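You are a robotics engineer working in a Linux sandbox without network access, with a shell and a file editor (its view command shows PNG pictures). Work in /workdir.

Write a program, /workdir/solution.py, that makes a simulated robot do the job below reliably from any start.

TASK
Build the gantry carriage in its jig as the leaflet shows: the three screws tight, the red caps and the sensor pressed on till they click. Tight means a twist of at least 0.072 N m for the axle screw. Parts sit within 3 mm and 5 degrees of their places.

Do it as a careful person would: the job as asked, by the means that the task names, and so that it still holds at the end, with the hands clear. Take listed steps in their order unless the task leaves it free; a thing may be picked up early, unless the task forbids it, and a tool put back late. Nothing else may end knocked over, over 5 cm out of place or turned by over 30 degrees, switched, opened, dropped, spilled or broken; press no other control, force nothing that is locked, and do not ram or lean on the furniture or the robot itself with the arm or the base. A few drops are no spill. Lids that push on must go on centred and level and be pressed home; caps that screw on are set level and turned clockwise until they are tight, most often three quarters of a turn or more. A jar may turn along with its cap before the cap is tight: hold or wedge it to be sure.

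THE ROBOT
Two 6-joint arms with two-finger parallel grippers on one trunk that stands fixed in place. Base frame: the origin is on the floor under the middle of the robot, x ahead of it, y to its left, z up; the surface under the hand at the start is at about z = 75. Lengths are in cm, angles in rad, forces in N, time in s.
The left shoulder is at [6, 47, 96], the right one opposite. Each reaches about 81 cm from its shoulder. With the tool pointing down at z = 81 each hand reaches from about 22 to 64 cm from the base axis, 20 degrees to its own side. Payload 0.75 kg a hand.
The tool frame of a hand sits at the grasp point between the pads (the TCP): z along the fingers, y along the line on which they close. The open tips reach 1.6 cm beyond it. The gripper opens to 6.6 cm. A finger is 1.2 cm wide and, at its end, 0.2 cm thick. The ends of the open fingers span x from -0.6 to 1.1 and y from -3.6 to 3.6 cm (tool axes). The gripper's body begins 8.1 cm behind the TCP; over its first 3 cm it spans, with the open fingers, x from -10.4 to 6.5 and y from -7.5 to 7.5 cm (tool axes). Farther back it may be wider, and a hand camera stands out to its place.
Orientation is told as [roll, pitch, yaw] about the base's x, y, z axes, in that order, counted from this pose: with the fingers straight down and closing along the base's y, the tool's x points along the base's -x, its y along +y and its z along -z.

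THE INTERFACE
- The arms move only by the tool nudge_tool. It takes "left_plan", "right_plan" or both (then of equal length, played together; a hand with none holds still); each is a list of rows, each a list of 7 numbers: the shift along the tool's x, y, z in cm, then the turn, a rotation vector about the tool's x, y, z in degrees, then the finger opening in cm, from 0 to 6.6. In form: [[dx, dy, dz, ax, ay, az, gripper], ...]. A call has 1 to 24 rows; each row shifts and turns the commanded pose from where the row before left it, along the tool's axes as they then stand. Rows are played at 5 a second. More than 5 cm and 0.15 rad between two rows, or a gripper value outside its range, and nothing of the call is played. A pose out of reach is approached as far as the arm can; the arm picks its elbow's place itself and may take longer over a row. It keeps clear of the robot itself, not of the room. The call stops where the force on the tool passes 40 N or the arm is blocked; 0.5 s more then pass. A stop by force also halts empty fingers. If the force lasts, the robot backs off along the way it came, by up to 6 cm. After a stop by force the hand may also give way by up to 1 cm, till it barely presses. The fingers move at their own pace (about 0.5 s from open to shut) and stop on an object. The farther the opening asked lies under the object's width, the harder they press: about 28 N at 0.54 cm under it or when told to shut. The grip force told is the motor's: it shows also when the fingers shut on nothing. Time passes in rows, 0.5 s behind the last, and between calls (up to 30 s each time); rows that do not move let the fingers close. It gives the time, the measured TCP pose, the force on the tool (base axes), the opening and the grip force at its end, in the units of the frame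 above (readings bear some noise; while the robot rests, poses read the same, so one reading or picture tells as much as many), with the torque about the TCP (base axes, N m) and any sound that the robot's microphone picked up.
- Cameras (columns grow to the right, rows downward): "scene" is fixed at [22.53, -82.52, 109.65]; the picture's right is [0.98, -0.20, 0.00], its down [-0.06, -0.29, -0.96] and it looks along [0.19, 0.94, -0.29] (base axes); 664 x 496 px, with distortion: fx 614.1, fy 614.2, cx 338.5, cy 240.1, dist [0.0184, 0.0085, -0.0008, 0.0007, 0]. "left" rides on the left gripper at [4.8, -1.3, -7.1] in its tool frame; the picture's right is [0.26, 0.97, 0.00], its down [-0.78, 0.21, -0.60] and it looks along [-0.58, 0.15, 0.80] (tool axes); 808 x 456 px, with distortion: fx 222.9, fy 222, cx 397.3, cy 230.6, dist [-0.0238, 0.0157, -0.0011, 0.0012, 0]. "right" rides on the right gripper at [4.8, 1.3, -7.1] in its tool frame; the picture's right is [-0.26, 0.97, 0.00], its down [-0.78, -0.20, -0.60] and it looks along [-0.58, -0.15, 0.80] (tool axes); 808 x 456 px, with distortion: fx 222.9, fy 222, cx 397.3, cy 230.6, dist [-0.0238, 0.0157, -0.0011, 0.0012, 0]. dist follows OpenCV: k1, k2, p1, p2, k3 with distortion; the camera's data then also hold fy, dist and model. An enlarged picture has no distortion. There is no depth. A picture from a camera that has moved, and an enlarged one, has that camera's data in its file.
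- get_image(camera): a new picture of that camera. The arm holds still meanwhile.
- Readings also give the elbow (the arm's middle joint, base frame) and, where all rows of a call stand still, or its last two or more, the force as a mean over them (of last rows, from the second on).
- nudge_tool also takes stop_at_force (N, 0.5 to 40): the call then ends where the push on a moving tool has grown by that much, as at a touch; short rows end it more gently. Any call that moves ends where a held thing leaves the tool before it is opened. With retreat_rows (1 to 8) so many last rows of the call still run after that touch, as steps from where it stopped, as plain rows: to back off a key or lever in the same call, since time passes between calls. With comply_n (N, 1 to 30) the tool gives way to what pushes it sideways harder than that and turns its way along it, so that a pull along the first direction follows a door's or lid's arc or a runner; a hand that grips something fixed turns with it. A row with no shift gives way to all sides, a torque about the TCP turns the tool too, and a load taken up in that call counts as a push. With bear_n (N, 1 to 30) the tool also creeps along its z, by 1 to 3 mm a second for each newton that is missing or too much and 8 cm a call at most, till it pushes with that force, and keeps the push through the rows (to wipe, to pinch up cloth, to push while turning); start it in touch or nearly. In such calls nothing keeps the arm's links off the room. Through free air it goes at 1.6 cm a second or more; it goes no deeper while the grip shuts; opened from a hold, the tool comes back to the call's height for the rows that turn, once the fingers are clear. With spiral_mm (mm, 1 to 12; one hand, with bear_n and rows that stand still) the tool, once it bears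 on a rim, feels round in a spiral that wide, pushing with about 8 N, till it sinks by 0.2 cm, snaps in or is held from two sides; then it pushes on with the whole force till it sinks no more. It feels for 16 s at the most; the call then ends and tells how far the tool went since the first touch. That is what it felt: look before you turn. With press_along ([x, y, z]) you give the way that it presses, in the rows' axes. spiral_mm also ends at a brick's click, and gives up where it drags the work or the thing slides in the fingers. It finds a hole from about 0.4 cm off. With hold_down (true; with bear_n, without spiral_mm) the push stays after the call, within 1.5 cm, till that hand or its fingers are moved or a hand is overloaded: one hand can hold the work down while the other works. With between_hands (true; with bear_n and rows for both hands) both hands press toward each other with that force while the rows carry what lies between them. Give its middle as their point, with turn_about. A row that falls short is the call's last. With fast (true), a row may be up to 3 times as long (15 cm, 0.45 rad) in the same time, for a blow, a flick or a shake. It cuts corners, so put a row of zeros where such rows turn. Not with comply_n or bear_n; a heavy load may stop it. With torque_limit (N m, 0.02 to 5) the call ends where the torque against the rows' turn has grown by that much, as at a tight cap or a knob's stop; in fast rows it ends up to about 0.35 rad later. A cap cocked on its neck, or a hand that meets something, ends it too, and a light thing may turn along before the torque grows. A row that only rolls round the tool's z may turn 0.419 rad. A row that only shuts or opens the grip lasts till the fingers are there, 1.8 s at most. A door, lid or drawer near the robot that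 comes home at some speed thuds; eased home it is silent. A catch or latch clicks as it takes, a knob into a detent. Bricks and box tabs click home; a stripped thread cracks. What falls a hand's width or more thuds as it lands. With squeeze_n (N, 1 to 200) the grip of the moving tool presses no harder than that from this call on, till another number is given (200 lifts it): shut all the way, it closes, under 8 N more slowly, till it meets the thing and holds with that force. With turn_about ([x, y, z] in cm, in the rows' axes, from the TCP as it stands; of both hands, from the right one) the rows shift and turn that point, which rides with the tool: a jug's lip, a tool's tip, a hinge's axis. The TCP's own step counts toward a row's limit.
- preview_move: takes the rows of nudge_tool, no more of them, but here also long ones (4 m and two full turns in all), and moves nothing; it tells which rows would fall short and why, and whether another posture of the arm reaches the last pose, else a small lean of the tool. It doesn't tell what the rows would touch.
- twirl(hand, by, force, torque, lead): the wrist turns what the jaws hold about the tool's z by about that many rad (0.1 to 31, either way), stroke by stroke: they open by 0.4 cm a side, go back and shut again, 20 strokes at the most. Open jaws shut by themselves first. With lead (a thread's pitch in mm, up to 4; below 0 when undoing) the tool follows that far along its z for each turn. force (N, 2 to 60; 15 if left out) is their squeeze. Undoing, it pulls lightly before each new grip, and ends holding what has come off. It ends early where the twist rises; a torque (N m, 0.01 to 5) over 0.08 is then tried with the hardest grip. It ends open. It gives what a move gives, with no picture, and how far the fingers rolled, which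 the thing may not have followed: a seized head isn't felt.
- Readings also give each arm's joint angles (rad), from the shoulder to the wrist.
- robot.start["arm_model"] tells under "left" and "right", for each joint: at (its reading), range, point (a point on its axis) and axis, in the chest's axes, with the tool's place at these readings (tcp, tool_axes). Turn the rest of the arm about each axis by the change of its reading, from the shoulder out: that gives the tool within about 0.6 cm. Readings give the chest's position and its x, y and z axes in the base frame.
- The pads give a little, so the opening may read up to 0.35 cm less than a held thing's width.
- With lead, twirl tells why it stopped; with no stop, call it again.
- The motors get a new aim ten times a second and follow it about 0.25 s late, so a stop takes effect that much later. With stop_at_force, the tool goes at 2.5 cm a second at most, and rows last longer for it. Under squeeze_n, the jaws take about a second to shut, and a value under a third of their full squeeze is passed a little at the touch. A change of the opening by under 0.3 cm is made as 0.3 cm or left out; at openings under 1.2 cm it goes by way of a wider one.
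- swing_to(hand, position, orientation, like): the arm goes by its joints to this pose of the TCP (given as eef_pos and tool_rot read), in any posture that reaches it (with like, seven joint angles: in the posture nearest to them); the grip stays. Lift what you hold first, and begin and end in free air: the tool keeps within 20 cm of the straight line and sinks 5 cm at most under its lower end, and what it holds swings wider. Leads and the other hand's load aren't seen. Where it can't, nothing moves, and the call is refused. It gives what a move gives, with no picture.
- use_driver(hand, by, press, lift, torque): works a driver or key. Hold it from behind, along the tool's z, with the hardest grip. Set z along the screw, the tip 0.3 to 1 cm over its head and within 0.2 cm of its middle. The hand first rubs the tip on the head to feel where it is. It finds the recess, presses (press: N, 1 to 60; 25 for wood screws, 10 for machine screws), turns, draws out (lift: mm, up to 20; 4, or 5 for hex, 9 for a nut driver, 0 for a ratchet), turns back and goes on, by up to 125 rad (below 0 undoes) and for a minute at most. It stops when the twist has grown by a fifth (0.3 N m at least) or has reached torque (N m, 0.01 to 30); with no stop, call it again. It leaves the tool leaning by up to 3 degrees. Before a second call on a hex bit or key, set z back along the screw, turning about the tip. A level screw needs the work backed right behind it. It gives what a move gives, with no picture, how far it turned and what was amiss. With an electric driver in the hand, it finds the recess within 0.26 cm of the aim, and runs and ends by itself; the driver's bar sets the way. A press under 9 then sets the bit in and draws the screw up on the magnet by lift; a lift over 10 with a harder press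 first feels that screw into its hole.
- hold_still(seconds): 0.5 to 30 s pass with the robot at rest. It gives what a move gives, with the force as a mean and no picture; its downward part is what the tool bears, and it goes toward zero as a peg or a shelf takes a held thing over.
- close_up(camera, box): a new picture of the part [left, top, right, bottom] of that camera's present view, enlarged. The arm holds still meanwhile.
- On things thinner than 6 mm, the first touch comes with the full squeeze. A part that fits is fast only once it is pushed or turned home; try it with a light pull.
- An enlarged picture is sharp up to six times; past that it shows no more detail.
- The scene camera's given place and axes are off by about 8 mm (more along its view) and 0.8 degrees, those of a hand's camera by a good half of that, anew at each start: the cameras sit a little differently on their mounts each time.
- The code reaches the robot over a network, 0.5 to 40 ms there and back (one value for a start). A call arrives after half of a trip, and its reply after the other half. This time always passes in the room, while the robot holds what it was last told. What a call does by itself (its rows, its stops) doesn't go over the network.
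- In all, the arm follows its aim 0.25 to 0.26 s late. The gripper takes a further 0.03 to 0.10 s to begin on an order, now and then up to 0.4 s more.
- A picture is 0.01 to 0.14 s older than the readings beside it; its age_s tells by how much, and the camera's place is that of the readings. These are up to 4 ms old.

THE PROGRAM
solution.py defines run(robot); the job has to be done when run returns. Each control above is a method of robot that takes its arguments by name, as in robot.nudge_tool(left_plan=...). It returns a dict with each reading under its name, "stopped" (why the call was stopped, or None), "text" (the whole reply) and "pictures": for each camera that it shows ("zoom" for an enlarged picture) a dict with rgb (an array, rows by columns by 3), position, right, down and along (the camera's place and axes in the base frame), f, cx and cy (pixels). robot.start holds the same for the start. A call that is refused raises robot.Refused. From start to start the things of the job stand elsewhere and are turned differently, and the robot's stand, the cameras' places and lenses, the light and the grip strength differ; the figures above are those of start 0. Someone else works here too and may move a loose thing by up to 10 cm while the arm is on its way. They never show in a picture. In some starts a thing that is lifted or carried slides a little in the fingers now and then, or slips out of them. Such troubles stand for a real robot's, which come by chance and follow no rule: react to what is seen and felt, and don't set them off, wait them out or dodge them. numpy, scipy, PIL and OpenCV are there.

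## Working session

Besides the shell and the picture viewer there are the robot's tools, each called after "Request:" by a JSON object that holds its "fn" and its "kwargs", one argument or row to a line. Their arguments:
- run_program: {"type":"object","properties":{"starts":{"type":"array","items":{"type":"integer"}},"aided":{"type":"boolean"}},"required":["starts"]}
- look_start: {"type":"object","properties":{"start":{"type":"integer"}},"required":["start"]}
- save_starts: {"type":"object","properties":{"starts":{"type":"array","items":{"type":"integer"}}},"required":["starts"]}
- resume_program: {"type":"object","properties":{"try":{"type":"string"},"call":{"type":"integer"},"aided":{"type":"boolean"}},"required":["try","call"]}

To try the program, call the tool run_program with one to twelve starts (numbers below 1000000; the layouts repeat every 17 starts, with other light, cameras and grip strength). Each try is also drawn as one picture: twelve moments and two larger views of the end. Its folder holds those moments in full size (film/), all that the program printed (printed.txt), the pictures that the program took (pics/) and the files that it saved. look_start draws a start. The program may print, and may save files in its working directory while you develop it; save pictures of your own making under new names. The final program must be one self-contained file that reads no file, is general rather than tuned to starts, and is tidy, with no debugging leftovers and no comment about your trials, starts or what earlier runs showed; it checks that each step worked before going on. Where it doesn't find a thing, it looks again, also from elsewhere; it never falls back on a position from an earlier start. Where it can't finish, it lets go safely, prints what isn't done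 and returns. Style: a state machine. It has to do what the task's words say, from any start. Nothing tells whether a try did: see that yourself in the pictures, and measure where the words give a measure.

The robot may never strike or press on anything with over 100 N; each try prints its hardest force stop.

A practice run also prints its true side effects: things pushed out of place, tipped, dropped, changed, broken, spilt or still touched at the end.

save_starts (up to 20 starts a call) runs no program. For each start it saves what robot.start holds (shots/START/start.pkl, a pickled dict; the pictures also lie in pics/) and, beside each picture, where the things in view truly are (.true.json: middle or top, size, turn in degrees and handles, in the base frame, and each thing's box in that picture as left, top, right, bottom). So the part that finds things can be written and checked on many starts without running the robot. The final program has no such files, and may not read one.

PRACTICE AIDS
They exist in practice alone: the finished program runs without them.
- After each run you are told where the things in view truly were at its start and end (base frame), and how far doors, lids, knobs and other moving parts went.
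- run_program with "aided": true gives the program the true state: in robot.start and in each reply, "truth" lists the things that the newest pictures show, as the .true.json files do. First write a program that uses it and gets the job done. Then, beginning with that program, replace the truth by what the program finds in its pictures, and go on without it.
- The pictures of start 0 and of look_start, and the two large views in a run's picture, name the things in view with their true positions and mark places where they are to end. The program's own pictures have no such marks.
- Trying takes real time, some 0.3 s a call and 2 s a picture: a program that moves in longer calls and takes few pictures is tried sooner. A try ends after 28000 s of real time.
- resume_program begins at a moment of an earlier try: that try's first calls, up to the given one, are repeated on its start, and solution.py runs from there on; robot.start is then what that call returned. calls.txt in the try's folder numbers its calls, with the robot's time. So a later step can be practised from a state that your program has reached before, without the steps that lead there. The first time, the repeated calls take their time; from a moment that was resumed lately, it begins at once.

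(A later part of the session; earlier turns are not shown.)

Request:
{"fn": "run_program", "kwargs": {
  "starts": [0]
}}

```text
start 0: the program ran to its end; ended at 62 s after 89 calls; force stops 0; side effects: none; picture: runs/004_start0/film.png
truly, at the start (base frame, cm): round spacer middle [55.0, -5.9, 75.5], turned -25.0 degrees; round spacer middle [23.6, 1.4, 75.5], turned 62.0 degrees; hexagon spacer middle [45.6, 23.1, 75.5], turned 127.0 degrees; round spacer middle [52.0, 10.8, 75.5], turned 9.0 degrees; round spacer middle [37.6, 21.7, 75.5], turned -128.0 degrees; hexagon spacer middle [37.7, 13.6, 75.5], turned -111.0 degrees; guide wheel middle [56.5, -0.2, 75.5], turned 72.0 degrees; guide wheel middle [54.5, 32.7, 75.5], turned 161.0 degrees; guide wheel middle [34.5, 42.1, 75.5], turned 52.0 degrees; tool plate middle [28.4, 22.1, 76.6], turned -91.0 degrees; belt idler middle [32.5, -26.4, 75.7], turned -123.0 degrees; belt idler middle [36.9, -11.9, 75.7], turned 161.0 degrees; axle screw middle [49.8, -12.3, 75.3], turned -17.0 degrees; axle screw middle [31.9, -10.8, 75.3], turned 104.0 degrees; axle screw middle [27.5, -23.8, 75.3], turned -41.0 degrees; idler cap middle [46.5, 17.0, 75.5], turned 5.0 degrees
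truly, at the end (base frame, cm): round spacer middle [55.0, -5.9, 75.5], turned -25.0 degrees; round spacer middle [23.6, 1.4, 75.5], turned 62.0 degrees; hexagon spacer middle [45.6, 23.1, 75.5], turned 127.0 degrees; round spacer middle [52.0, 10.8, 75.5], turned 9.0 degrees; round spacer middle [37.6, 21.7, 75.5], turned -128.0 degrees; hexagon spacer middle [37.7, 13.6, 75.5], turned -111.0 degrees; guide wheel middle [56.5, -0.2, 75.5], turned 72.0 degrees; guide wheel middle [54.5, 32.7, 75.5], turned 161.0 degrees; guide wheel middle [34.5, 42.1, 75.5], turned 52.0 degrees; tool plate middle [28.4, 22.1, 76.6], turned -91.0 degrees; belt idler middle [32.5, -26.4, 75.7], turned -123.0 degrees; belt idler middle [36.9, -11.9, 75.7], turned 161.0 degrees; axle screw middle [49.8, -12.3, 75.3], turned -17.0 degrees; axle screw middle [31.9, -10.8, 75.3], turned 104.0 degrees; axle screw middle [27.5, -23.8, 75.3], turned -41.0 degrees; idler cap middle [46.5, 17.0, 75.5], turned 5.0 degrees
5, -0.002, 1.236, 0.874] [] None
az1 t 49.4 real 0.32 [32.95, 13.27, 92.15] [0.012, 0.009, -0.044] [-3.3, 3.7, 0.5] 6.6 [0.897, 0.328, 0.0, 1.595, 0.0, 1.232, 0.853] [] None
az1 t 50.1 real 0.34 [32.91, 13.33, 92.05] [0.016, 0.012, -0.061] [-2.1, 3.3, 0.8] 6.6 [0.897, 0.332, 0.0, 1.593, 0.0, 1.237, 0.836] [] None
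az1 t 50.8 real 0.52 [32.93, 13.21, 92.05] [0.014, 0.008, -0.08] [-0.5, 1.8, 0.6] 6.6 [0.899, 0.332, 0.0, 1.593, -0.003, 1.232, 0.82] [] None
az1 t 51.5 real 0.31 [32.83, 13.15, 92.04] [0.009, 0.012, -0.101] [1.0, -1.9, 1.5] 6.6 [0.899, 0.332, 0.0, 1.595, 0.003, 1.232, 0.798] [] None
az-1 t 52.3 real 0.32 [32.85, 13.18, 92.04] [0.01, 0.01, -0.093] [1.3, -2.0, 1.7] 6.6 [0.901, 0.332, 0.0, 1.595, 0.0, 1.232, 0.806] [] None
az-1 t 53.0 real 0.31 [32.88, 13.22, 92.02] [0.014, 0.009, -0.075] [1.4, -0.3, 0.0] 6.6 [0.901, 0.332, 0.0, 1.595, -0.002, 1.232, 0.826] [] None
az-1 t 53.7 real 0.32 [32.77, 13.14, 92.02] [0.008, 0.014, -0.059] [3.1, -1.5, 1.4] 6.6 [0.901, 0.332, 0.0, 1.595, 0.005, 1.232, 0.838] [] None
az-1 t 54.4 real 0.32 [32.84, 13.19, 92.02] [0.012, 0.01, -0.036] [2.2, -1.5, 1.3] 6.6 [0.901, 0.332, 0.0, 1.595, 0.0, 1.232, 0.862] [] None
az-1 t 55.1 real 0.31 [32.87, 13.22, 92.01] [0.016, 0.009, -0.019] [1.9, -0.2, 0.8] 6.6 [0.901, 0.332, 0.0, 1.595, -0.003, 1.232, 0.88] [] None
az-1 t 55.9 real 0.35 [32.78, 13.18, 92.0] [0.012, 0.014, -0.007] [-0.4, 0.4, -0.4] 6.6 [0.901, 0.332, 0.0, 1.595, 0.003, 1.234, 0.892] [] None
hold t 59.4 real 1.50 [32.81, 13.22, 91.99] [0.014, 0.012, -0.004] [-0.4, 0.9, 0.4] 6.6 [0.901, 0.332, 0.0, 1.595, 0.0, 1.234, 0.895] [] None
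0.609783411026001 dict_keys(['stopped', 'text', 'taken', 'pictures']) taken
0.04251742362976074 dict_keys(['stopped', 'text', 'every row is in reach', 'pictures']) every row is in reach
0.07493996620178223 dict_keys(['stopped', 'text', 'left hand would fall short', 'pictures']) left hand would fall short: row 1 (row 1: the arm is stretched; short by 49.6 cm and 0.0 rad; no clear posture reaches the last pose from here)
w t 60.4 real 0.36 [32.83, 13.17, 91.98] [0.012, 0.01, -0.004] [1.9, -3.6, 0.4] 4.0 [0.901, 0.332, 0.0, 1.595, 0.0, 1.23, 0.895] [] None
0.5553157329559326
w t 61.3 real 0.38 [32.86, 13.19, 92.0] [0.014, 0.009, -0.005] [-0.6, 1.4, 1.1] 2.0 [0.901, 0.332, 0.0, 1.597, -0.002, 1.23, 0.895] [] None
0.6516289710998535
w t 62.3 real 0.38 [32.84, 13.21, 91.93] [0.012, 0.007, -0.005] [3.1, -2.6, 0.2] 0.0 [0.901, 0.332, 0.0, 1.599, -0.002, 1.227, 0.895] [] None
0.48638200759887695
```

```bash
cd /workdir; cat runs/004*/printed.txt
```

```text
/workdir/runs/004_start0 ['.link', 'solution.py', 'printed.txt', 'pics'] True
zero t 0.8 real 0.34 [32.87, 13.03, 101.99] [0.015, 0.012, -0.004] [1.0, -0.1, 0.4] 6.6 [0.901, 0.272, 0.0, 1.344, 0.0, 1.546, 0.897] [] None
time_s: 0.8
left_eef_pos: [32.87, 13.03, 101.99]
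left_tool_rot: [0.015, 0.012, -0.004]
left_contact_force: [1.0, -0.1, 0.4]
left_mean force: [-0.06, -0.31, 0.08]
left_ft_torque: [0.13, 0.0, 0.02]
left_width: 6.6
left_grip_force: 0.0
left_joint angles: [0.901, 0.272, 0.0, 1.344, 0.0, 1.546, 0.897]
left_elbow: [14.62, 36.21, 123.29]
right_eef_pos: [32.99, -12.59, 104.48]
right_tool_rot: [-0.023, 0.018, 0.003]
right_contact_force: [-2.5, -3.8, -2.7]
right_mean force: [-2.13, -2.81, -1.11]
right_ft_torque: [0.09, -0.01, 0.04]
right_width: 6.6
right_grip_force: 0.0
right_joint angles: [0.906, 0.291, 0.0, 1.232, 0.0, 1.646, 0.901]
right_elbow: [14.8, -35.71, 123.0]
left joints allow a turn about the tool's z of: [3.84, -2.094]
chest position: [0.01, 0.01, 96.01]
chest axes: [[1.0, 0.0, 0.0], [0.0, 1.0, 0.0], [0.0, 0.0, 1.0]]
zero t 1.5 real 0.30 [32.87, 13.03, 101.99] [0.015, 0.012, -0.004] [0.8, -0.6, 0.5] 6.6 [0.901, 0.272, 0.0, 1.344, 0.0, 1.546, 0.897] [] None
down10 t 3.0 real 0.64 [33.06, 12.88, 92.61] [0.005, 0.005, -0.002] [0.6, -1.1, 2.9] 6.6 [0.901, 0.33, 0.0, 1.576, 0.0, 1.244, 0.897] [] None
zero t 3.7 real 0.30 [33.06, 12.88, 92.57] [0.005, 0.005, -0.002] [1.0, -0.6, 2.3] 6.6 [0.901, 0.33, 0.0, 1.578, 0.0, 1.243, 0.897] [] None
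zero t 4.4 real 0.30 [33.06, 12.91, 92.56] [0.005, 0.005, -0.002] [0.0, -0.2, 2.9] 6.6 [0.901, 0.33, 0.0, 1.578, 0.0, 1.243, 0.897] [] None
x.1 t 5.1 real 0.31 [32.99, 12.94, 92.42] [0.007, 0.005, -0.002] [0.4, -1.1, 2.5] 6.6 [0.901, 0.33, 0.0, 1.581, 0.0, 1.239, 0.897] [] None
x.1 t 5.8 real 0.54 [32.98, 12.95, 92.4] [0.007, 0.005, -0.002] [0.1, -0.9, 2.3] 6.6 [0.901, 0.33, 0.0, 1.583, 0.002, 1.239, 0.897] [] None
x.1 t 6.6 real 0.30 [32.9, 13.11, 92.21] [0.01, 0.009, -0.002] [2.5, -2.6, 1.9] 6.6 [0.901, 0.33, 0.0, 1.588, 0.002, 1.237, 0.897] [] None
x.1 t 7.3 real 0.30 [32.78, 13.23, 91.99] [0.014, 0.012, -0.002] [4.1, -4.9, 0.8] 6.6 [0.901, 0.33, 0.0, 1.597, 0.002, 1.234, 0.897] [] None
x.1 t 8.0 real 0.30 [32.61, 13.31, 91.82] [0.019, 0.016, -0.004] [5.0, -5.3, -0.8] 6.6 [0.902, 0.33, 0.0, 1.604, 0.002, 1.232, 0.897] [] None
x.1 t 8.7 real 0.31 [32.51, 13.32, 91.73] [0.019, 0.016, -0.002] [4.7, -4.9, -1.0] 6.6 [0.904, 0.33, 0.0, 1.607, 0.002, 1.229, 0.899] [] None
x.1 t 9.4 real 0.29 [32.47, 13.31, 91.72] [0.019, 0.016, -0.002] [5.5, -5.4, -0.9] 6.6 [0.904, 0.33, 0.0, 1.607, 0.002, 1.229, 0.901] [] None
x.1 t 10.1 real 0.30 [32.28, 13.31, 91.56] [0.023, 0.018, -0.002] [4.8, -6.3, -1.0] 6.6 [0.908, 0.33, 0.0, 1.613, 0.002, 1.227, 0.904] [] None
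x-.1 t 10.8 real 0.53 [32.27, 13.31, 91.56] [0.023, 0.018, -0.002] [3.4, -3.2, -2.5] 6.6 [0.908, 0.33, 0.0, 1.614, 0.002, 1.227, 0.904] [] None
x-.1 t 11.6 real 0.29 [32.26, 13.31, 91.57] [0.023, 0.018, -0.002] [1.4, -2.2, -2.4] 6.6 [0.908, 0.33, 0.0, 1.614, 0.002, 1.227, 0.904] [] None
x-.1 t 12.3 real 0.29 [32.26, 13.31, 91.58] [0.023, 0.018, -0.002] [1.2, -1.2, -2.0] 6.6 [0.908, 0.33, 0.0, 1.614, 0.002, 1.229, 0.904] [] None
x-.1 t 13.0 real 0.29 [32.24, 13.33, 91.59] [0.023, 0.019, -0.002] [-0.1, 0.2, -1.5] 6.6 [0.908, 0.33, 0.0, 1.613, 0.002, 1.229, 0.904] [] None
x-.1 t 13.7 real 0.30 [32.24, 13.34, 91.61] [0.025, 0.019, -0.002] [-2.7, 2.4, -2.5] 6.6 [0.908, 0.328, 0.0, 1.613, 0.002, 1.23, 0.904] [] None
x-.1 t 14.4 real 0.30 [32.3, 13.31, 91.71] [0.023, 0.017, -0.004] [-2.5, 2.6, -3.0] 6.6 [0.908, 0.328, 0.0, 1.609, 0.002, 1.232, 0.902] [] None
x-.1 t 15.1 real 0.29 [32.42, 13.29, 91.79] [0.019, 0.016, -0.005] [-3.5, 4.3, -1.6] 6.6 [0.906, 0.328, 0.0, 1.607, 0.002, 1.232, 0.899] [] None
x-.1 t 15.8 real 0.30 [32.45, 13.27, 91.82] [0.019, 0.016, -0.005] [-3.5, 2.6, -1.5] 6.6 [0.906, 0.328, 0.0, 1.606, 0.002, 1.232, 0.899] [] None
y.1 t 16.6 real 0.53 [32.51, 13.35, 91.84] [0.019, 0.016, -0.005] [-3.3, 2.2, -1.6] 6.6 [0.902, 0.328, 0.0, 1.606, 0.002, 1.234, 0.897] [] None
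y.1 t 17.3 real 0.29 [32.55, 13.37, 91.85] [0.019, 0.016, -0.005] [-1.1, -0.2, -0.7] 6.6 [0.902, 0.328, 0.0, 1.606, 0.002, 1.234, 0.895] [] None
y.1 t 18.0 real 0.30 [32.65, 13.41, 91.84] [0.019, 0.016, -0.005] [0.1, -1.0, -0.8] 6.6 [0.901, 0.328, 0.0, 1.606, 0.002, 1.234, 0.894] [] None
y.1 t 18.7 real 0.30 [32.69, 13.4, 91.84] [0.017, 0.016, -0.005] [2.0, -4.4, 0.4] 6.6 [0.899, 0.328, 0.0, 1.606, 0.002, 1.23, 0.894] [] None
y.1 t 19.4 real 0.29 [32.76, 13.47, 91.84] [0.017, 0.014, -0.005] [2.8, -5.1, 0.9] 6.6 [0.897, 0.328, 0.0, 1.606, 0.002, 1.23, 0.89] [] None
y.1 t 20.1 real 0.29 [32.77, 13.5, 91.83] [0.017, 0.016, -0.005] [3.8, -7.1, 0.1] 6.6 [0.897, 0.328, 0.0, 1.606, 0.002, 1.23, 0.89] [] None
y.1 t 20.8 real 0.29 [32.68, 13.6, 91.67] [0.021, 0.017, -0.005] [3.7, -6.9, -0.6] 6.6 [0.895, 0.328, 0.0, 1.613, 0.002, 1.229, 0.89] [] None
y.1 t 21.6 real 0.29 [32.65, 13.69, 91.59] [0.022, 0.019, -0.005] [4.3, -7.4, -0.8] 6.6 [0.895, 0.328, 0.0, 1.616, 0.002, 1.227, 0.888] [] None
y-.1 t 22.3 real 0.51 [32.65, 13.69, 91.6] [0.022, 0.019, -0.005] [1.4, -4.1, -2.8] 6.6 [0.895, 0.328, 0.0, 1.616, 0.002, 1.227, 0.888] [] None
y-.1 t 23.0 real 0.30 [32.65, 13.69, 91.6] [0.022, 0.019, -0.005] [2.3, -0.9, -0.9] 6.6 [0.895, 0.328, 0.0, 1.616, 0.002, 1.227, 0.888] [] None
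y-.1 t 23.7 real 0.30 [32.65, 13.71, 91.61] [0.022, 0.019, -0.005] [-0.2, 0.4, -1.9] 6.6 [0.895, 0.328, 0.0, 1.616, 0.002, 1.229, 0.888] [] None
y-.1 t 24.4 real 0.30 [32.64, 13.72, 91.62] [0.022, 0.019, -0.005] [-0.7, 2.0, -2.8] 6.6 [0.895, 0.328, 0.0, 1.616, 0.002, 1.229, 0.888] [] None
y-.1 t 25.1 real 0.29 [32.64, 13.71, 91.64] [0.022, 0.019, -0.005] [-0.7, 1.5, -2.4] 6.6 [0.895, 0.328, 0.0, 1.616, 0.002, 1.23, 0.888] [] None
y-.1 t 25.8 real 0.30 [32.75, 13.56, 91.82] [0.017, 0.016, -0.005] [-3.0, 5.1, 0.0] 6.6 [0.895, 0.328, 0.0, 1.607, 0.002, 1.23, 0.888] [] None
y-.1 t 26.6 real 0.29 [32.82, 13.47, 91.95] [0.016, 0.014, -0.005] [-4.1, 6.1, -0.7] 6.6 [0.895, 0.328, 0.0, 1.604, 0.002, 1.232, 0.888] [] None
y-.1 t 27.3 real 0.29 [32.87, 13.44, 92.02] [0.016, 0.014, -0.004] [-3.8, 6.2, -1.2] 6.6 [0.895, 0.328, 0.0, 1.6, 0.002, 1.234, 0.89] [] None
z.1 t 28.0 real 0.51 [32.87, 13.43, 92.03] [0.016, 0.014, -0.004] [-4.0, 6.0, -0.6] 6.6 [0.895, 0.328, 0.0, 1.6, 0.002, 1.234, 0.89] [] None
z.1 t 28.7 real 0.30 [32.9, 13.36, 92.05] [0.012, 0.011, -0.003] [-2.3, 2.5, 0.5] 6.6 [0.895, 0.328, 0.0, 1.6, 0.002, 1.23, 0.892] [] None
z.1 t 29.4 real 0.29 [32.94, 13.31, 92.04] [0.009, 0.009, -0.004] [-0.6, 1.8, 2.7] 6.6 [0.895, 0.328, 0.0, 1.6, 0.002, 1.227, 0.892] [] None
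z.1 t 30.1 real 0.30 [32.98, 13.25, 92.03] [0.007, 0.007, -0.004] [-1.5, 1.0, 1.9] 6.6 [0.895, 0.328, 0.0, 1.6, 0.002, 1.223, 0.892] [] None
z.1 t 30.8 real 0.29 [32.98, 13.21, 91.9] [0.007, 0.007, -0.004] [0.6, 1.6, 1.4] 6.6 [0.895, 0.33, 0.0, 1.6, 0.002, 1.22, 0.892] [] None
z.1 t 31.6 real 0.29 [33.0, 13.23, 91.82] [0.007, 0.007, -0.004] [-0.3, 0.9, 2.2] 6.6 [0.895, 0.332, 0.0, 1.6, 0.002, 1.22, 0.892] [] None
z.1 t 32.3 real 0.29 [33.0, 13.22, 91.81] [0.007, 0.007, -0.004] [-0.6, 1.7, 2.2] 6.6 [0.895, 0.332, 0.0, 1.6, 0.002, 1.22, 0.892] [] None
z.1 t 33.0 real 0.30 [33.03, 13.14, 91.73] [0.005, 0.007, -0.003] [0.3, 0.5, 2.3] 6.6 [0.895, 0.333, 0.0, 1.6, 0.002, 1.215, 0.892] [] None
z-.1 t 33.7 real 0.52 [33.02, 13.14, 91.7] [0.007, 0.007, -0.003] [0.8, -2.0, 3.0] 6.6 [0.895, 0.333, 0.0, 1.602, 0.002, 1.215, 0.892] [] None
z-.1 t 34.4 real 0.31 [33.01, 13.15, 91.68] [0.007, 0.007, -0.003] [1.8, -1.6, 2.0] 6.6 [0.897, 0.335, 0.0, 1.602, 0.002, 1.215, 0.892] [] None
z-.1 t 35.1 real 0.29 [32.97, 13.21, 91.66] [0.009, 0.009, -0.001] [1.4, -0.6, 0.7] 6.6 [0.897, 0.335, 0.0, 1.602, 0.002, 1.218, 0.892] [] None
z-.1 t 35.8 real 0.30 [32.94, 13.22, 91.66] [0.011, 0.009, -0.002] [0.3, 0.2, 0.6] 6.6 [0.897, 0.335, 0.0, 1.602, 0.002, 1.218, 0.894] [] None
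z-.1 t 36.5 real 0.30 [32.9, 13.27, 91.66] [0.012, 0.01, -0.002] [1.0, -1.1, -0.1] 6.6 [0.897, 0.335, 0.0, 1.602, 0.002, 1.22, 0.894] [] None
z-.1 t 37.3 real 0.30 [32.86, 13.31, 91.66] [0.014, 0.012, -0.003] [-0.1, 0.9, -0.1] 6.6 [0.897, 0.335, 0.0, 1.602, 0.002, 1.223, 0.894] [] None
z-.1 t 38.0 real 0.30 [32.77, 13.41, 91.68] [0.019, 0.017, -0.004] [-1.8, 3.6, -1.4] 6.6 [0.897, 0.335, 0.0, 1.602, 0.002, 1.23, 0.894] [] None
z-.1 t 38.7 real 0.30 [32.74, 13.43, 91.69] [0.021, 0.017, -0.004] [-2.1, 2.4, -1.6] 6.6 [0.897, 0.335, 0.0, 1.602, 0.002, 1.232, 0.894] [] None
ax1 t 39.4 real 0.55 [32.75, 13.2, 91.67] [0.009, 0.017, -0.002] [1.7, -2.8, -1.1] 6.6 [0.897, 0.335, 0.0, 1.602, 0.01, 1.223, 0.892] [] None
ax1 t 40.1 real 0.31 [32.75, 12.98, 91.56] [-0.009, 0.017, -0.004] [4.8, -7.7, -0.1] 6.6 [0.895, 0.332, 0.0, 1.611, 0.021, 1.204, 0.883] [] None
ax1 t 40.8 real 0.30 [32.7, 13.02, 91.49] [-0.021, 0.018, -0.007] [5.9, -7.5, -0.7] 6.6 [0.892, 0.325, 0.0, 1.623, 0.03, 1.19, 0.874] [] None
ax1 t 41.5 real 0.31 [32.78, 13.07, 91.58] [-0.043, 0.021, -0.002] [4.2, -6.7, 0.0] 6.6 [0.883, 0.314, 0.0, 1.635, 0.047, 1.171, 0.862] [] None
ax1 t 42.3 real 0.32 [32.73, 13.12, 91.57] [-0.056, 0.021, -0.007] [5.5, -6.9, -0.4] 6.6 [0.878, 0.307, 0.0, 1.649, 0.058, 1.155, 0.85] [] None
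ax1 t 43.0 real 0.31 [32.66, 13.1, 91.54] [-0.081, 0.016, -0.009] [4.4, -8.0, -0.6] 6.6 [0.874, 0.295, 0.0, 1.67, 0.07, 1.127, 0.838] [] None
ax-1 t 43.7 real 0.30 [32.51, 13.36, 91.52] [-0.068, 0.023, -0.005] [-0.2, 1.0, -2.6] 6.6 [0.874, 0.295, 0.0, 1.67, 0.066, 1.14, 0.843] [] None
ax-1 t 44.4 real 0.31 [32.77, 13.56, 91.83] [-0.053, 0.016, -0.004] [-3.5, 4.1, -1.8] 6.6 [0.874, 0.295, 0.0, 1.66, 0.049, 1.159, 0.852] [] None
ax-1 t 45.1 real 0.53 [32.81, 13.53, 92.13] [-0.039, 0.012, -0.002] [-4.7, 6.3, -0.3] 6.6 [0.88, 0.297, 0.0, 1.644, 0.038, 1.18, 0.862] [] None
ax-1 t 45.8 real 0.32 [32.82, 13.51, 92.13] [-0.026, 0.011, 0.0] [-4.0, 6.2, -0.9] 6.6 [0.883, 0.304, 0.0, 1.635, 0.028, 1.19, 0.873] [] None
ax-1 t 46.5 real 0.31 [32.85, 13.48, 92.19] [-0.002, 0.016, 0.002] [-4.0, 6.5, -0.8] 6.6 [0.89, 0.316, 0.0, 1.613, 0.016, 1.222, 0.885] [] None
ax-1 t 47.3 real 0.31 [32.87, 13.4, 92.14] [0.012, 0.014, -0.002] [-4.1, 6.6, -0.5] 6.6 [0.895, 0.326, 0.0, 1.599, 0.003, 1.236, 0.892] [] None
az1 t 48.0 real 0.31 [32.9, 13.3, 92.19] [0.012, 0.01, -0.009] [-1.9, 2.4, 0.0] 6.6 [0.897, 0.328, 0.0, 1.595, 0.002, 1.236, 0.887] [] None
az1 t 48.7 real 0.30 [32.93, 13.31, 92.18] [0.014, 0.009, -0.023] [-2.3, 4.1, -0.3] 6.6 [0.897, 0.328, 0.0, 1.595, -0.002, 1.236, 0.874] [] None
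az1 t 49.4 real 0.32 [32.95, 13.27, 92.15] [0.012, 0.009, -0.044] [-3.3, 3.7, 0.5] 6.6 [0.897, 0.328, 0.0, 1.595, 0.0, 1.232, 0.853] [] None
az1 t 50.1 real 0.34 [32.91, 13.33, 92.05] [0.016, 0.012, -0.061] [-2.1, 3.3, 0.8] 6.6 [0.897, 0.332, 0.0, 1.593, 0.0, 1.237, 0.836] [] None
az1 t 50.8 real 0.52 [32.93, 13.21, 92.05] [0.014, 0.008, -0.08] [-0.5, 1.8, 0.6] 6.6 [0.899, 0.332, 0.0, 1.593, -0.003, 1.232, 0.82] [] None
az1 t 51.5 real 0.31 [32.83, 13.15, 92.04] [0.009, 0.012, -0.101] [1.0, -1.9, 1.5] 6.6 [0.899, 0.332, 0.0, 1.595, 0.003, 1.232, 0.798] [] None
az-1 t 52.3 real 0.32 [32.85, 13.18, 92.04] [0.01, 0.01, -0.093] [1.3, -2.0, 1.7] 6.6 [0.901, 0.332, 0.0, 1.595, 0.0, 1.232, 0.806] [] None
az-1 t 53.0 real 0.31 [32.88, 13.22, 92.02] [0.014, 0.009, -0.075] [1.4, -0.3, 0.0] 6.6 [0.901, 0.332, 0.0, 1.595, -0.002, 1.232, 0.826] [] None
az-1 t 53.7 real 0.32 [32.77, 13.14, 92.02] [0.008, 0.014, -0.059] [3.1, -1.5, 1.4] 6.6 [0.901, 0.332, 0.0, 1.595, 0.005, 1.232, 0.838] [] None
az-1 t 54.4 real 0.32 [32.84, 13.19, 92.02] [0.012, 0.01, -0.036] [2.2, -1.5, 1.3] 6.6 [0.901, 0.332, 0.0, 1.595, 0.0, 1.232, 0.862] [] None
az-1 t 55.1 real 0.31 [32.87, 13.22, 92.01] [0.016, 0.009, -0.019] [1.9, -0.2, 0.8] 6.6 [0.901, 0.332, 0.0, 1.595, -0.003, 1.232, 0.88] [] None
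az-1 t 55.9 real 0.35 [32.78, 13.18, 92.0] [0.012, 0.014, -0.007] [-0.4, 0.4, -0.4] 6.6 [0.901, 0.332, 0.0, 1.595, 0.003, 1.234, 0.892] [] None
hold t 59.4 real 1.50 [32.81, 13.22, 91.99] [0.014, 0.012, -0.004] [-0.4, 0.9, 0.4] 6.6 [0.901, 0.332, 0.0, 1.595, 0.0, 1.234, 0.895] [] None
0.609783411026001 dict_keys(['stopped', 'text', 'taken', 'pictures']) taken
0.04251742362976074 dict_keys(['stopped', 'text', 'every row is in reach', 'pictures']) every row is in reach
0.07493996620178223 dict_keys(['stopped', 'text', 'left hand would fall short', 'pictures']) left hand would fall short: row 1 (row 1: the arm is stretched; short by 49.6 cm and 0.0 rad; no clear posture reaches the last pose from here)
w t 60.4 real 0.36 [32.83, 13.17, 91.98] [0.012, 0.01, -0.004] [1.9, -3.6, 0.4] 4.0 [0.901, 0.332, 0.0, 1.595, 0.0, 1.23, 0.895] [] None
0.5553157329559326
w t 61.3 real 0.38 [32.86, 13.19, 92.0] [0.014, 0.009, -0.005] [-0.6, 1.4, 1.1] 2.0 [0.901, 0.332, 0.0, 1.597, -0.002, 1.23, 0.895] [] None
0.6516289710998535
w t 62.3 real 0.38 [32.84, 13.21, 91.93] [0.012, 0.007, -0.005] [3.1, -2.6, 0.2] 0.0 [0.901, 0.332, 0.0, 1.599, -0.002, 1.227, 0.895] [] None
0.48638200759887695
```

```bash
cd /workdir; python3 -c "
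import cv2,numpy as np
d='runs/004_start0/'
ims=[cv2.resize(cv2.imread(d+f'{n}.png'),(808,456)) for n in ['f4','f2','f0','full']]
ims=[(255*(im/255.)**0.6).astype('u1') for im in ims]
cv2.imwrite('v/a.png',np.vstack([np.hstack(ims[:2]),np.hstack(ims[2:4])]))
cv2.imwrite('v/b.png',(255*(cv2.imread(d+'sc.png')/255.)**0.5).astype('u1'))
"
```

```text
(no output)
```

View /workdir/v/a.png

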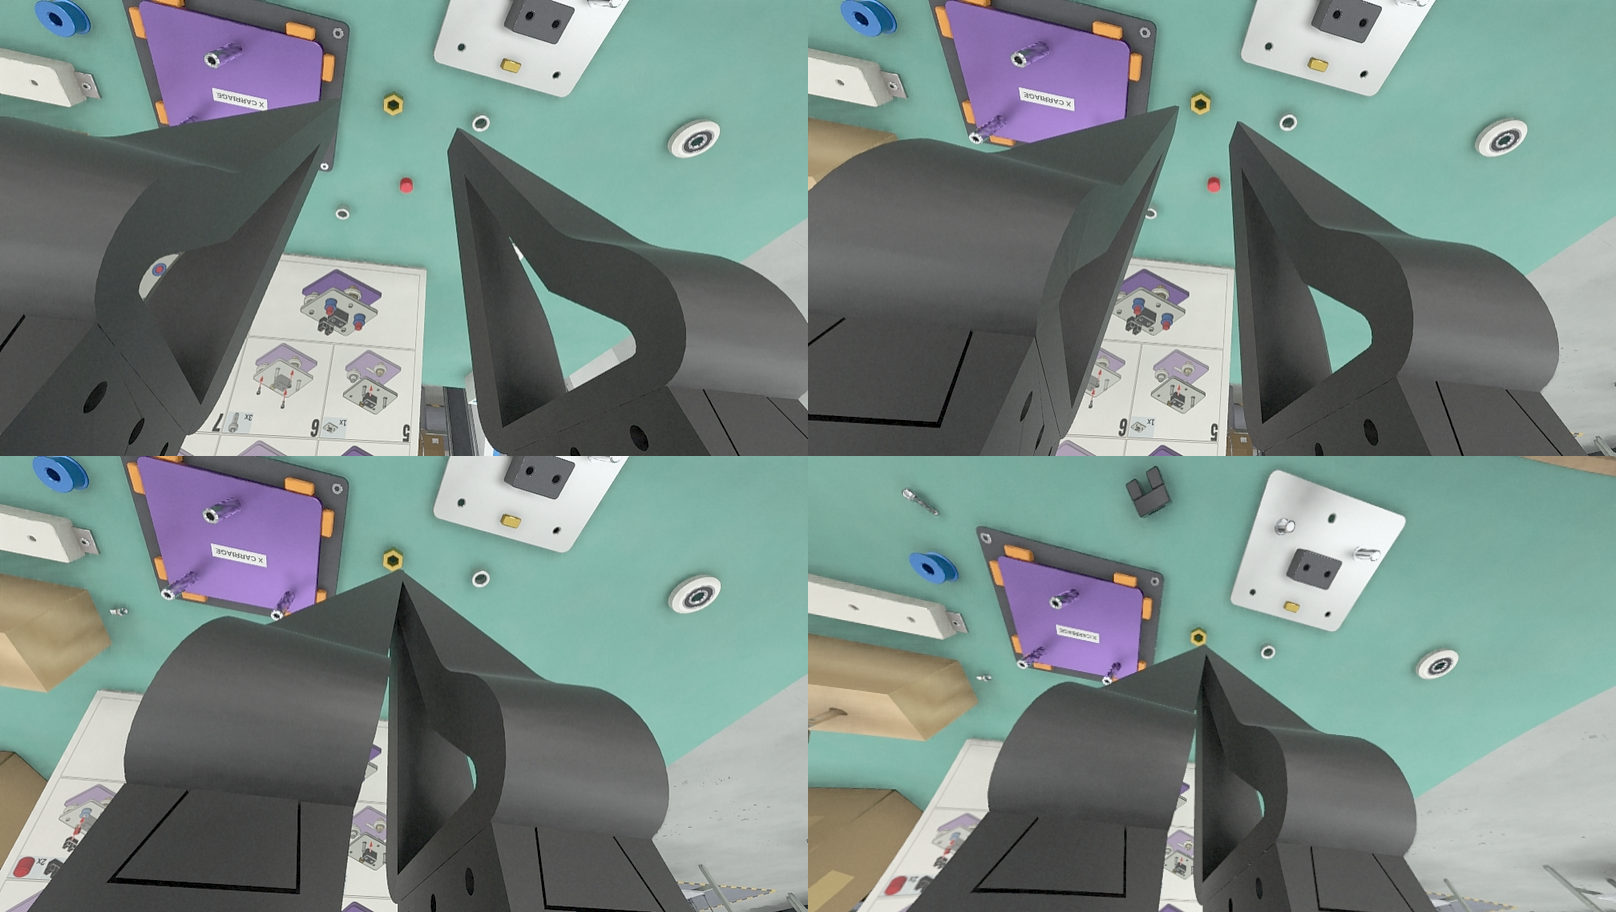

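View /workdir/v/b.png

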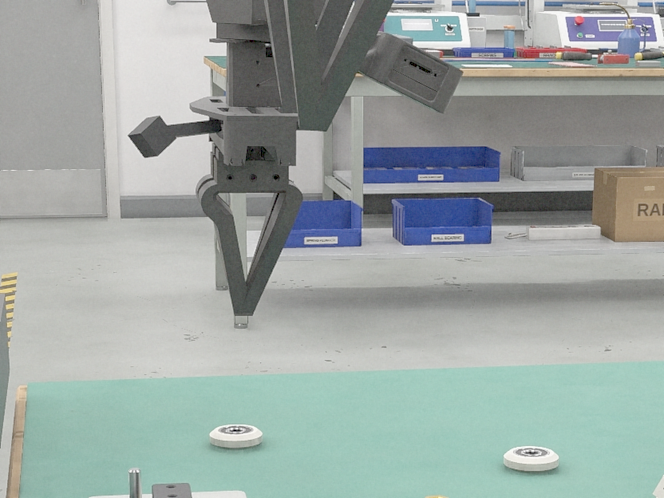

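```bash
cd /workdir; cat > dev/kin.py <<'EOF'
import numpy as np, cv2, pickle, time
from scipy.spatial.transform import Rotation as Rot
DOWN=np.diag([-1.,1,-1])
def rx(a): c,s=np.cos(a),np.sin(a); return np.array([[1,0,0],[0,c,-s],[0,s,c]])
def ry(a): c,s=np.cos(a),np.sin(a); return np.array([[c,0,s],[0,1,0],[-s,0,c]])
def rz(a): c,s=np.cos(a),np.sin(a); return np.array([[c,-s,0],[s,c,0],[0,0,1]])
def T(R=None,p=(0,0,0)):
    M=np.eye(4)
    if R is not None: M[:3,:3]=R
    M[:3,3]=p; return M
def inv(M): return T(M[:3,:3].T,-M[:3,:3].T@M[:3,3])
def rv(R): return Rot.from_matrix(R).as_rotvec()
def rm(v): return Rot.from_rotvec(v).as_matrix()
def ap(M,P): return np.asarray(P)@M[:3,:3].T+M[:3,3]
SG={'left':-1,'right':1}
L1=np.hypot(30,6); A1=np.arctan2(6,30); L2=30.; L3=19.97
def sh(h): return np.array([6,-47.*SG[h],96])
def fk(h,q,full=False):
    s=SG[h]; Rb=rz(s*q[0]); R1=Rb@ry(q[1]); e=sh(h)+R1@[6,0,30.]
    R2=Rb@ry(q[1]+q[2]); w=e+R2[:,2]*L2
    R3=R2@rz(s*q[3]); R4=R3@ry(q[4]); R=R4@rz(s*q[5])
    M=T(R,w+R[:,2]*L3)
    if full:
        return M,np.array([sh(h),sh(h),e,w,w,w]),np.array([[0,0,s],Rb[:,1],Rb[:,1],s*R2[:,2],R3[:,1],s*R[:,2]])
    return M
def jac(h,q):
    M,P,A=fk(h,q,True)
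    return np.vstack([np.cross(A,M[:3,3]-P).T,A.T])
def ik(h,M):
    s=SG[h]; w=M[:3,3]-L3*M[:3,2]-sh(h)
    az=np.arctan2(w[1],w[0]); r=np.hypot(w[0],w[1]); d=np.linalg.norm(w)
    c=(d*d-L1*L1-L2*L2)/(2*L1*L2)
    if abs(c)>1: return None
    b=np.arccos(c); a=np.arctan2(r,w[2])-np.arctan2(L2*np.sin(b),L1+L2*np.cos(b))
    q2=a-A1; q3=b+A1
    W=(rz(az)@ry(q2+q3)).T@M[:3,:3]
    return np.array([s*az,q2,q3,s*np.arctan2(W[1,2],W[0,2]),np.arccos(np.clip(W[2,2],-1,1)),s*np.arctan2(W[2,1],-W[2,0])])
def pose(r,h): return T(Rot.from_euler('xyz',r[h+'_tool_rot']).as_matrix()@DOWN,r[h+'_eef_pos'])
def joints(r,h): return np.array(r[h+'_joint angles'])[[0,1,3,4,5,6]]
def tool(p,yaw=0,pitch=0,roll=0): return T(rz(np.radians(yaw))@ry(np.radians(pitch))@rx(np.radians(roll))@DOWN,p)
def campose(p): return T(np.array([p['right'],p['down'],p['along']]).T,p['position'])
def row(A,B,g):
    D=inv(A)@B
    return [*map(float,D[:3,3]),*map(float,np.degrees(rv(D[:3,:3]))),float(g)]
class Rig:
    def __init__(s,robot):
        s.robot=robot; s.r=robot.start; s.log=[]; s.pics=[]
        s.cmd={h:pose(s.r,h) for h in SG}; s.g={h:6.6 for h in SG}
    def play(s,h,poses,g=None,**k):
        if g is not None: s.g[h]=g
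        for i in range(0,len(poses),24):
            rows=[];A=s.cmd[h]
            for B in poses[i:i+24]: rows.append(row(A,B,s.g[h])); A=B
            s.r=s.robot.nudge_tool(**{h+'_plan':rows},**k); s.cmd[h]=A
            s.log.append((h,A,{k:v for k,v in s.r.items() if k not in('pictures',)}))
            if s.r['stopped']: print('STOP',s.r['stopped']); break
        return s.r
    def goto(s,h,M,g=None,step=4,**k):
        q0=ik(h,s.cmd[h]); q1=ik(h,M)
        for n in range(1,200):
            P=[fk(h,q0+(q1-q0)*i/n) for i in range(n+1)]
            R=np.array([row(a,b,0) for a,b in zip(P,P[1:])])
            if np.linalg.norm(R[:,:3],axis=1).max()<step and np.linalg.norm(R[:,3:6],axis=1).max()<8: break
        return s.play(h,P[1:],g,**k)
    def pic(s,cam,box=None,tag=''):
        r=s.robot.get_image(camera=cam) if box is None else s.robot.close_up(camera=cam,box=[int(b) for b in box])
        p=dict(r['pictures'][cam if box is None else 'zoom']); p.update(cam=cam,tag=tag,box=box,truth=r.get('truth'),r={k:v for k,v in s.r.items() if k!='pictures'})
        s.pics.append(p); return p
    def save(s):
        pickle.dump(dict(log=s.log,pics=s.pics),open('data.pkl','wb'))
EOF
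python3 -c "
import sys; sys.path.insert(0,'dev')
from kin import *
np.set_printoptions(precision=4,suppress=True)
for i in (0,5,9):
  d=pickle.load(open(f'shots/{i}/start.pkl','rb'))
  for h in SG:
    q=np.array(d['arm_model'][h]['at'])[[0,1,3,4,5,6]]
    M=fk(h,q); print(M[:3,3]-d[h+'_eef_pos'], rv(M[:3,:3].T@pose(d,h)[:3,:3]), ik(h,M)-q, np.array(d['arm_model'][h]['tcp'])+[0,0,96]-M[:3,3])
    C=inv(pose(d,h))@campose(d['pictures'][h]); print(C[:3].T.ravel())
"
cat > solution.py <<'EOF'
import sys; sys.path.insert(0,'/workdir/dev')
from kin import *
def run(robot):
    g=Rig(robot); rng=np.random.default_rng(1)
    g.goto('right',tool([25,-40,108],0))
    for h in ('left','right'):
        s=-SG[h]
        for i in range(30):
            while True:
                p=[rng.uniform(24,44 if h=='left' else 36),s*rng.uniform(-4,32),rng.uniform(88,100)]
                M=tool(p,rng.uniform(-100,100)+(-s*40),rng.uniform(-30,30),rng.uniform(-15,15))
                q=ik(h,M)
                if q is not None and abs(q[5])<2.9 and q[2]>0.5 and q[4]<2.0 and q[4]>0.3: break
            g.goto(h,M)
            g.pic(h)
        g.goto(h,tool([25,s*40,108],0))
    g.save()
EOF
```

```text
[ 0.0326 -0.0328 -0.025 ] [-0.0003 -0.0018 -0.0001] [ 0.  0. -0.  0.  0.  0.] [-0.0126  0.0328  0.015 ]
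[ 0.2565  0.9666  0.0003 -0.7757  0.206  -0.5965 -0.5767  0.1527  0.8026
  4.7413 -1.2162 -7.2153]
[ 0.0416  0.0399 -0.0155] [-0.     -0.0008  0.0021] [ 0.  0.  0. -0. -0.  0.] [-0.0216 -0.0299  0.0055]
[-0.2553  0.9669 -0.0003 -0.7753 -0.2049 -0.5974 -0.5777 -0.1522  0.8019
  4.6058  1.2185 -7.1207]
[ 0.0432 -0.0134 -0.0099] [ 0.0003 -0.0007 -0.0014] [ 0.  0. -0.  0.  0.  0.] [-0.0332  0.0134 -0.0001]
[ 0.2558  0.9667  0.0001 -0.7757  0.2053 -0.5969 -0.577   0.1526  0.8024
  4.8512 -1.3042 -7.1563]
[0.0241 0.0365 0.0012] [ 0.     -0.0004  0.0008] [ 0. -0.  0.  0. -0.  0.] [-0.0141 -0.0265  0.0188]
[-0.2558  0.9668  0.0003 -0.7752 -0.2049 -0.5976 -0.5777 -0.1531  0.8018
  4.8997  1.3582 -7.1392]
[ 0.0402 -0.0187 -0.0222] [ 0.0006 -0.     -0.0007] [-0. -0.  0.  0.  0. -0.] [-0.0202  0.0287  0.0122]
[ 0.2559  0.9667 -0.0002 -0.7754  0.2051 -0.5972 -0.5772  0.153   0.8021
  4.8584 -1.2916 -7.1962]
[ 0.031   0.0374 -0.0089] [-0.0002 -0.0019  0.0003] [-0.  0. -0. -0.  0. -0.] [-0.021  -0.0374  0.0089]
[-0.2569  0.9665  0.0008 -0.7763 -0.2058 -0.5959 -0.5757 -0.1537  0.8031
  4.9444  1.3103 -7.1428]
```

Request:
{"fn": "run_program", "kwargs": {
  "starts": [0],
  "aided": true
}}

```text
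start 0: the program ran to its end; ended at 170 s after 123 calls; force stops 0; side effects: none; picture: runs/005_start0/film.png
truly, at the start (base frame, cm): round spacer middle [55.0, -5.9, 75.5], turned -25.0 degrees; round spacer middle [23.6, 1.4, 75.5], turned 62.0 degrees; hexagon spacer middle [45.6, 23.1, 75.5], turned 127.0 degrees; round spacer middle [52.0, 10.8, 75.5], turned 9.0 degrees; round spacer middle [37.6, 21.7, 75.5], turned -128.0 degrees; hexagon spacer middle [37.7, 13.6, 75.5], turned -111.0 degrees; guide wheel middle [56.5, -0.2, 75.5], turned 72.0 degrees; guide wheel middle [54.5, 32.7, 75.5], turned 161.0 degrees; guide wheel middle [34.5, 42.1, 75.5], turned 52.0 degrees; tool plate middle [28.4, 22.1, 76.6], turned -91.0 degrees; belt idler middle [32.5, -26.4, 75.7], turned -123.0 degrees; belt idler middle [36.9, -11.9, 75.7], turned 161.0 degrees; axle screw middle [49.8, -12.3, 75.3], turned -17.0 degrees; axle screw middle [31.9, -10.8, 75.3], turned 104.0 degrees; axle screw middle [27.5, -23.8, 75.3], turned -41.0 degrees; idler cap middle [46.5, 17.0, 75.5], turned 5.0 degrees
truly, at the end (base frame, cm): round spacer middle [55.0, -5.9, 75.5], turned -25.0 degrees; round spacer middle [23.6, 1.4, 75.5], turned 62.0 degrees; hexagon spacer middle [45.6, 23.1, 75.5], turned 127.0 degrees; round spacer middle [52.0, 10.8, 75.5], turned 9.0 degrees; round spacer middle [37.6, 21.7, 75.5], turned -128.0 degrees; hexagon spacer middle [37.7, 13.6, 75.5], turned -111.0 degrees; guide wheel middle [56.5, -0.2, 75.5], turned 72.0 degrees; guide wheel middle [54.5, 32.7, 75.5], turned 161.0 degrees; guide wheel middle [34.5, 42.1, 75.5], turned 52.0 degrees; tool plate middle [28.4, 22.1, 76.6], turned -91.0 degrees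; belt idler middle [32.5, -26.4, 75.7], turned -123.0 degrees; belt idler middle [36.9, -11.9, 75.7], turned 161.0 degrees; axle screw middle [49.8, -12.3, 75.3], turned -17.0 degrees; axle screw middle [31.9, -10.8, 75.3], turned 104.0 degrees; axle screw middle [27.5, -23.8, 75.3], turned -41.0 degrees; idler cap middle [46.5, 17.0, 75.5], turned 5.0 degrees
```

```bash
cd /workdir; cat > dev/an1.py <<'EOF'
import sys; sys.path.insert(0,'dev')
from kin import *
np.set_printoptions(precision=3,suppress=True,linewidth=200)
D=pickle.load(open('runs/005_start0/data.pkl','rb'))
for p in D['pics'][:5]+D['pics'][30:35]:
    h=p['cam']; C=inv(pose(p['r'],h))@campose(p)
    print(h,C[:3,3],np.degrees(rv(C[:3,:3])), len([t for t in p['truth'] if 'box' in t]), len(p['truth']))
names={}
for p in D['pics']:
    for t in p['truth']: names.setdefault(t['name'],t)
for n,t in names.items(): print(t)
ims=[]
for p in D['pics'][0:60:10]:
    im=p['rgb'][:,:,::-1].copy()
    for t in p['truth']:
        if 'box' in t: b=t['box']; cv2.rectangle(im,tuple(b[:2]),tuple(b[2:]),(0,255,255),1)
    ims.append(im)
cv2.imwrite('v/a.png',np.vstack([np.hstack(ims[k:k+2]) for k in (0,2,4)]))
EOF
python3 dev/an1.py
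```

```text
left [ 4.728 -1.304 -7.213] [-31.117 -24.037  72.44 ] 0 16
left [ 4.896 -1.229 -7.207] [-31.119 -23.945  72.49 ] 0 16
left [ 4.76  -1.222 -7.205] [-31.232 -23.998  72.423] 0 16
left [ 4.819 -1.16  -7.186] [-31.233 -23.972  72.445] 0 16
left [ 4.763 -1.185 -7.173] [-31.212 -23.974  72.475] 0 16
right [ 4.629  1.225 -7.205] [-25.686 -33.389 100.777] 0 16
right [ 4.883  1.09  -7.155] [-25.639 -33.365 100.781] 0 16
right [ 4.741  1.106 -7.178] [-25.631 -33.48  100.843] 0 16
right [ 4.808  1.079 -7.104] [-25.647 -33.372 100.738] 0 16
right [ 4.721  1.172 -7.197] [-25.64  -33.481 100.836] 0 16
{'name': 'round spacer', 'centre': [55.0, -5.9, 75.5], 'size': [1.6, 1.6, 1.0], 'yaw': -25.0, 'tilt': 0, 'foot_top_z': [75.0, 76.0]}
{'name': 'hexagon spacer', 'centre': [45.6, 23.1, 75.5], 'size': [2.0, 1.7, 1.0], 'yaw': 127.0, 'tilt': 0, 'foot_top_z': [75.0, 76.0]}
{'name': 'guide wheel', 'centre': [56.5, -0.2, 75.5], 'size': [3.9, 3.9, 1.1], 'yaw': 72.0, 'tilt': 0, 'foot_top_z': [75.0, 76.1]}
{'name': 'tool plate', 'centre': [28.4, 22.1, 76.6], 'size': [12.4, 10.4, 3.1], 'yaw': -91.0, 'tilt': 0, 'foot_top_z': [75.0, 78.1]}
{'name': 'belt idler', 'centre': [32.5, -26.4, 75.7], 'size': [2.4, 2.4, 1.4], 'yaw': -123.0, 'tilt': 0, 'foot_top_z': [75.0, 76.4]}
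{'name': 'axle screw', 'centre': [49.8, -12.3, 75.3], 'size': [0.9, 0.9, 1.6], 'yaw': -17.0, 'tilt': 78, 'foot_top_z': [74.6, 76.1]}
{'name': 'idler cap', 'centre': [46.5, 17.0, 75.5], 'size': [1.4, 1.4, 1.1], 'yaw': 5.0, 'tilt': 0, 'foot_top_z': [75.0, 76.1]}
```

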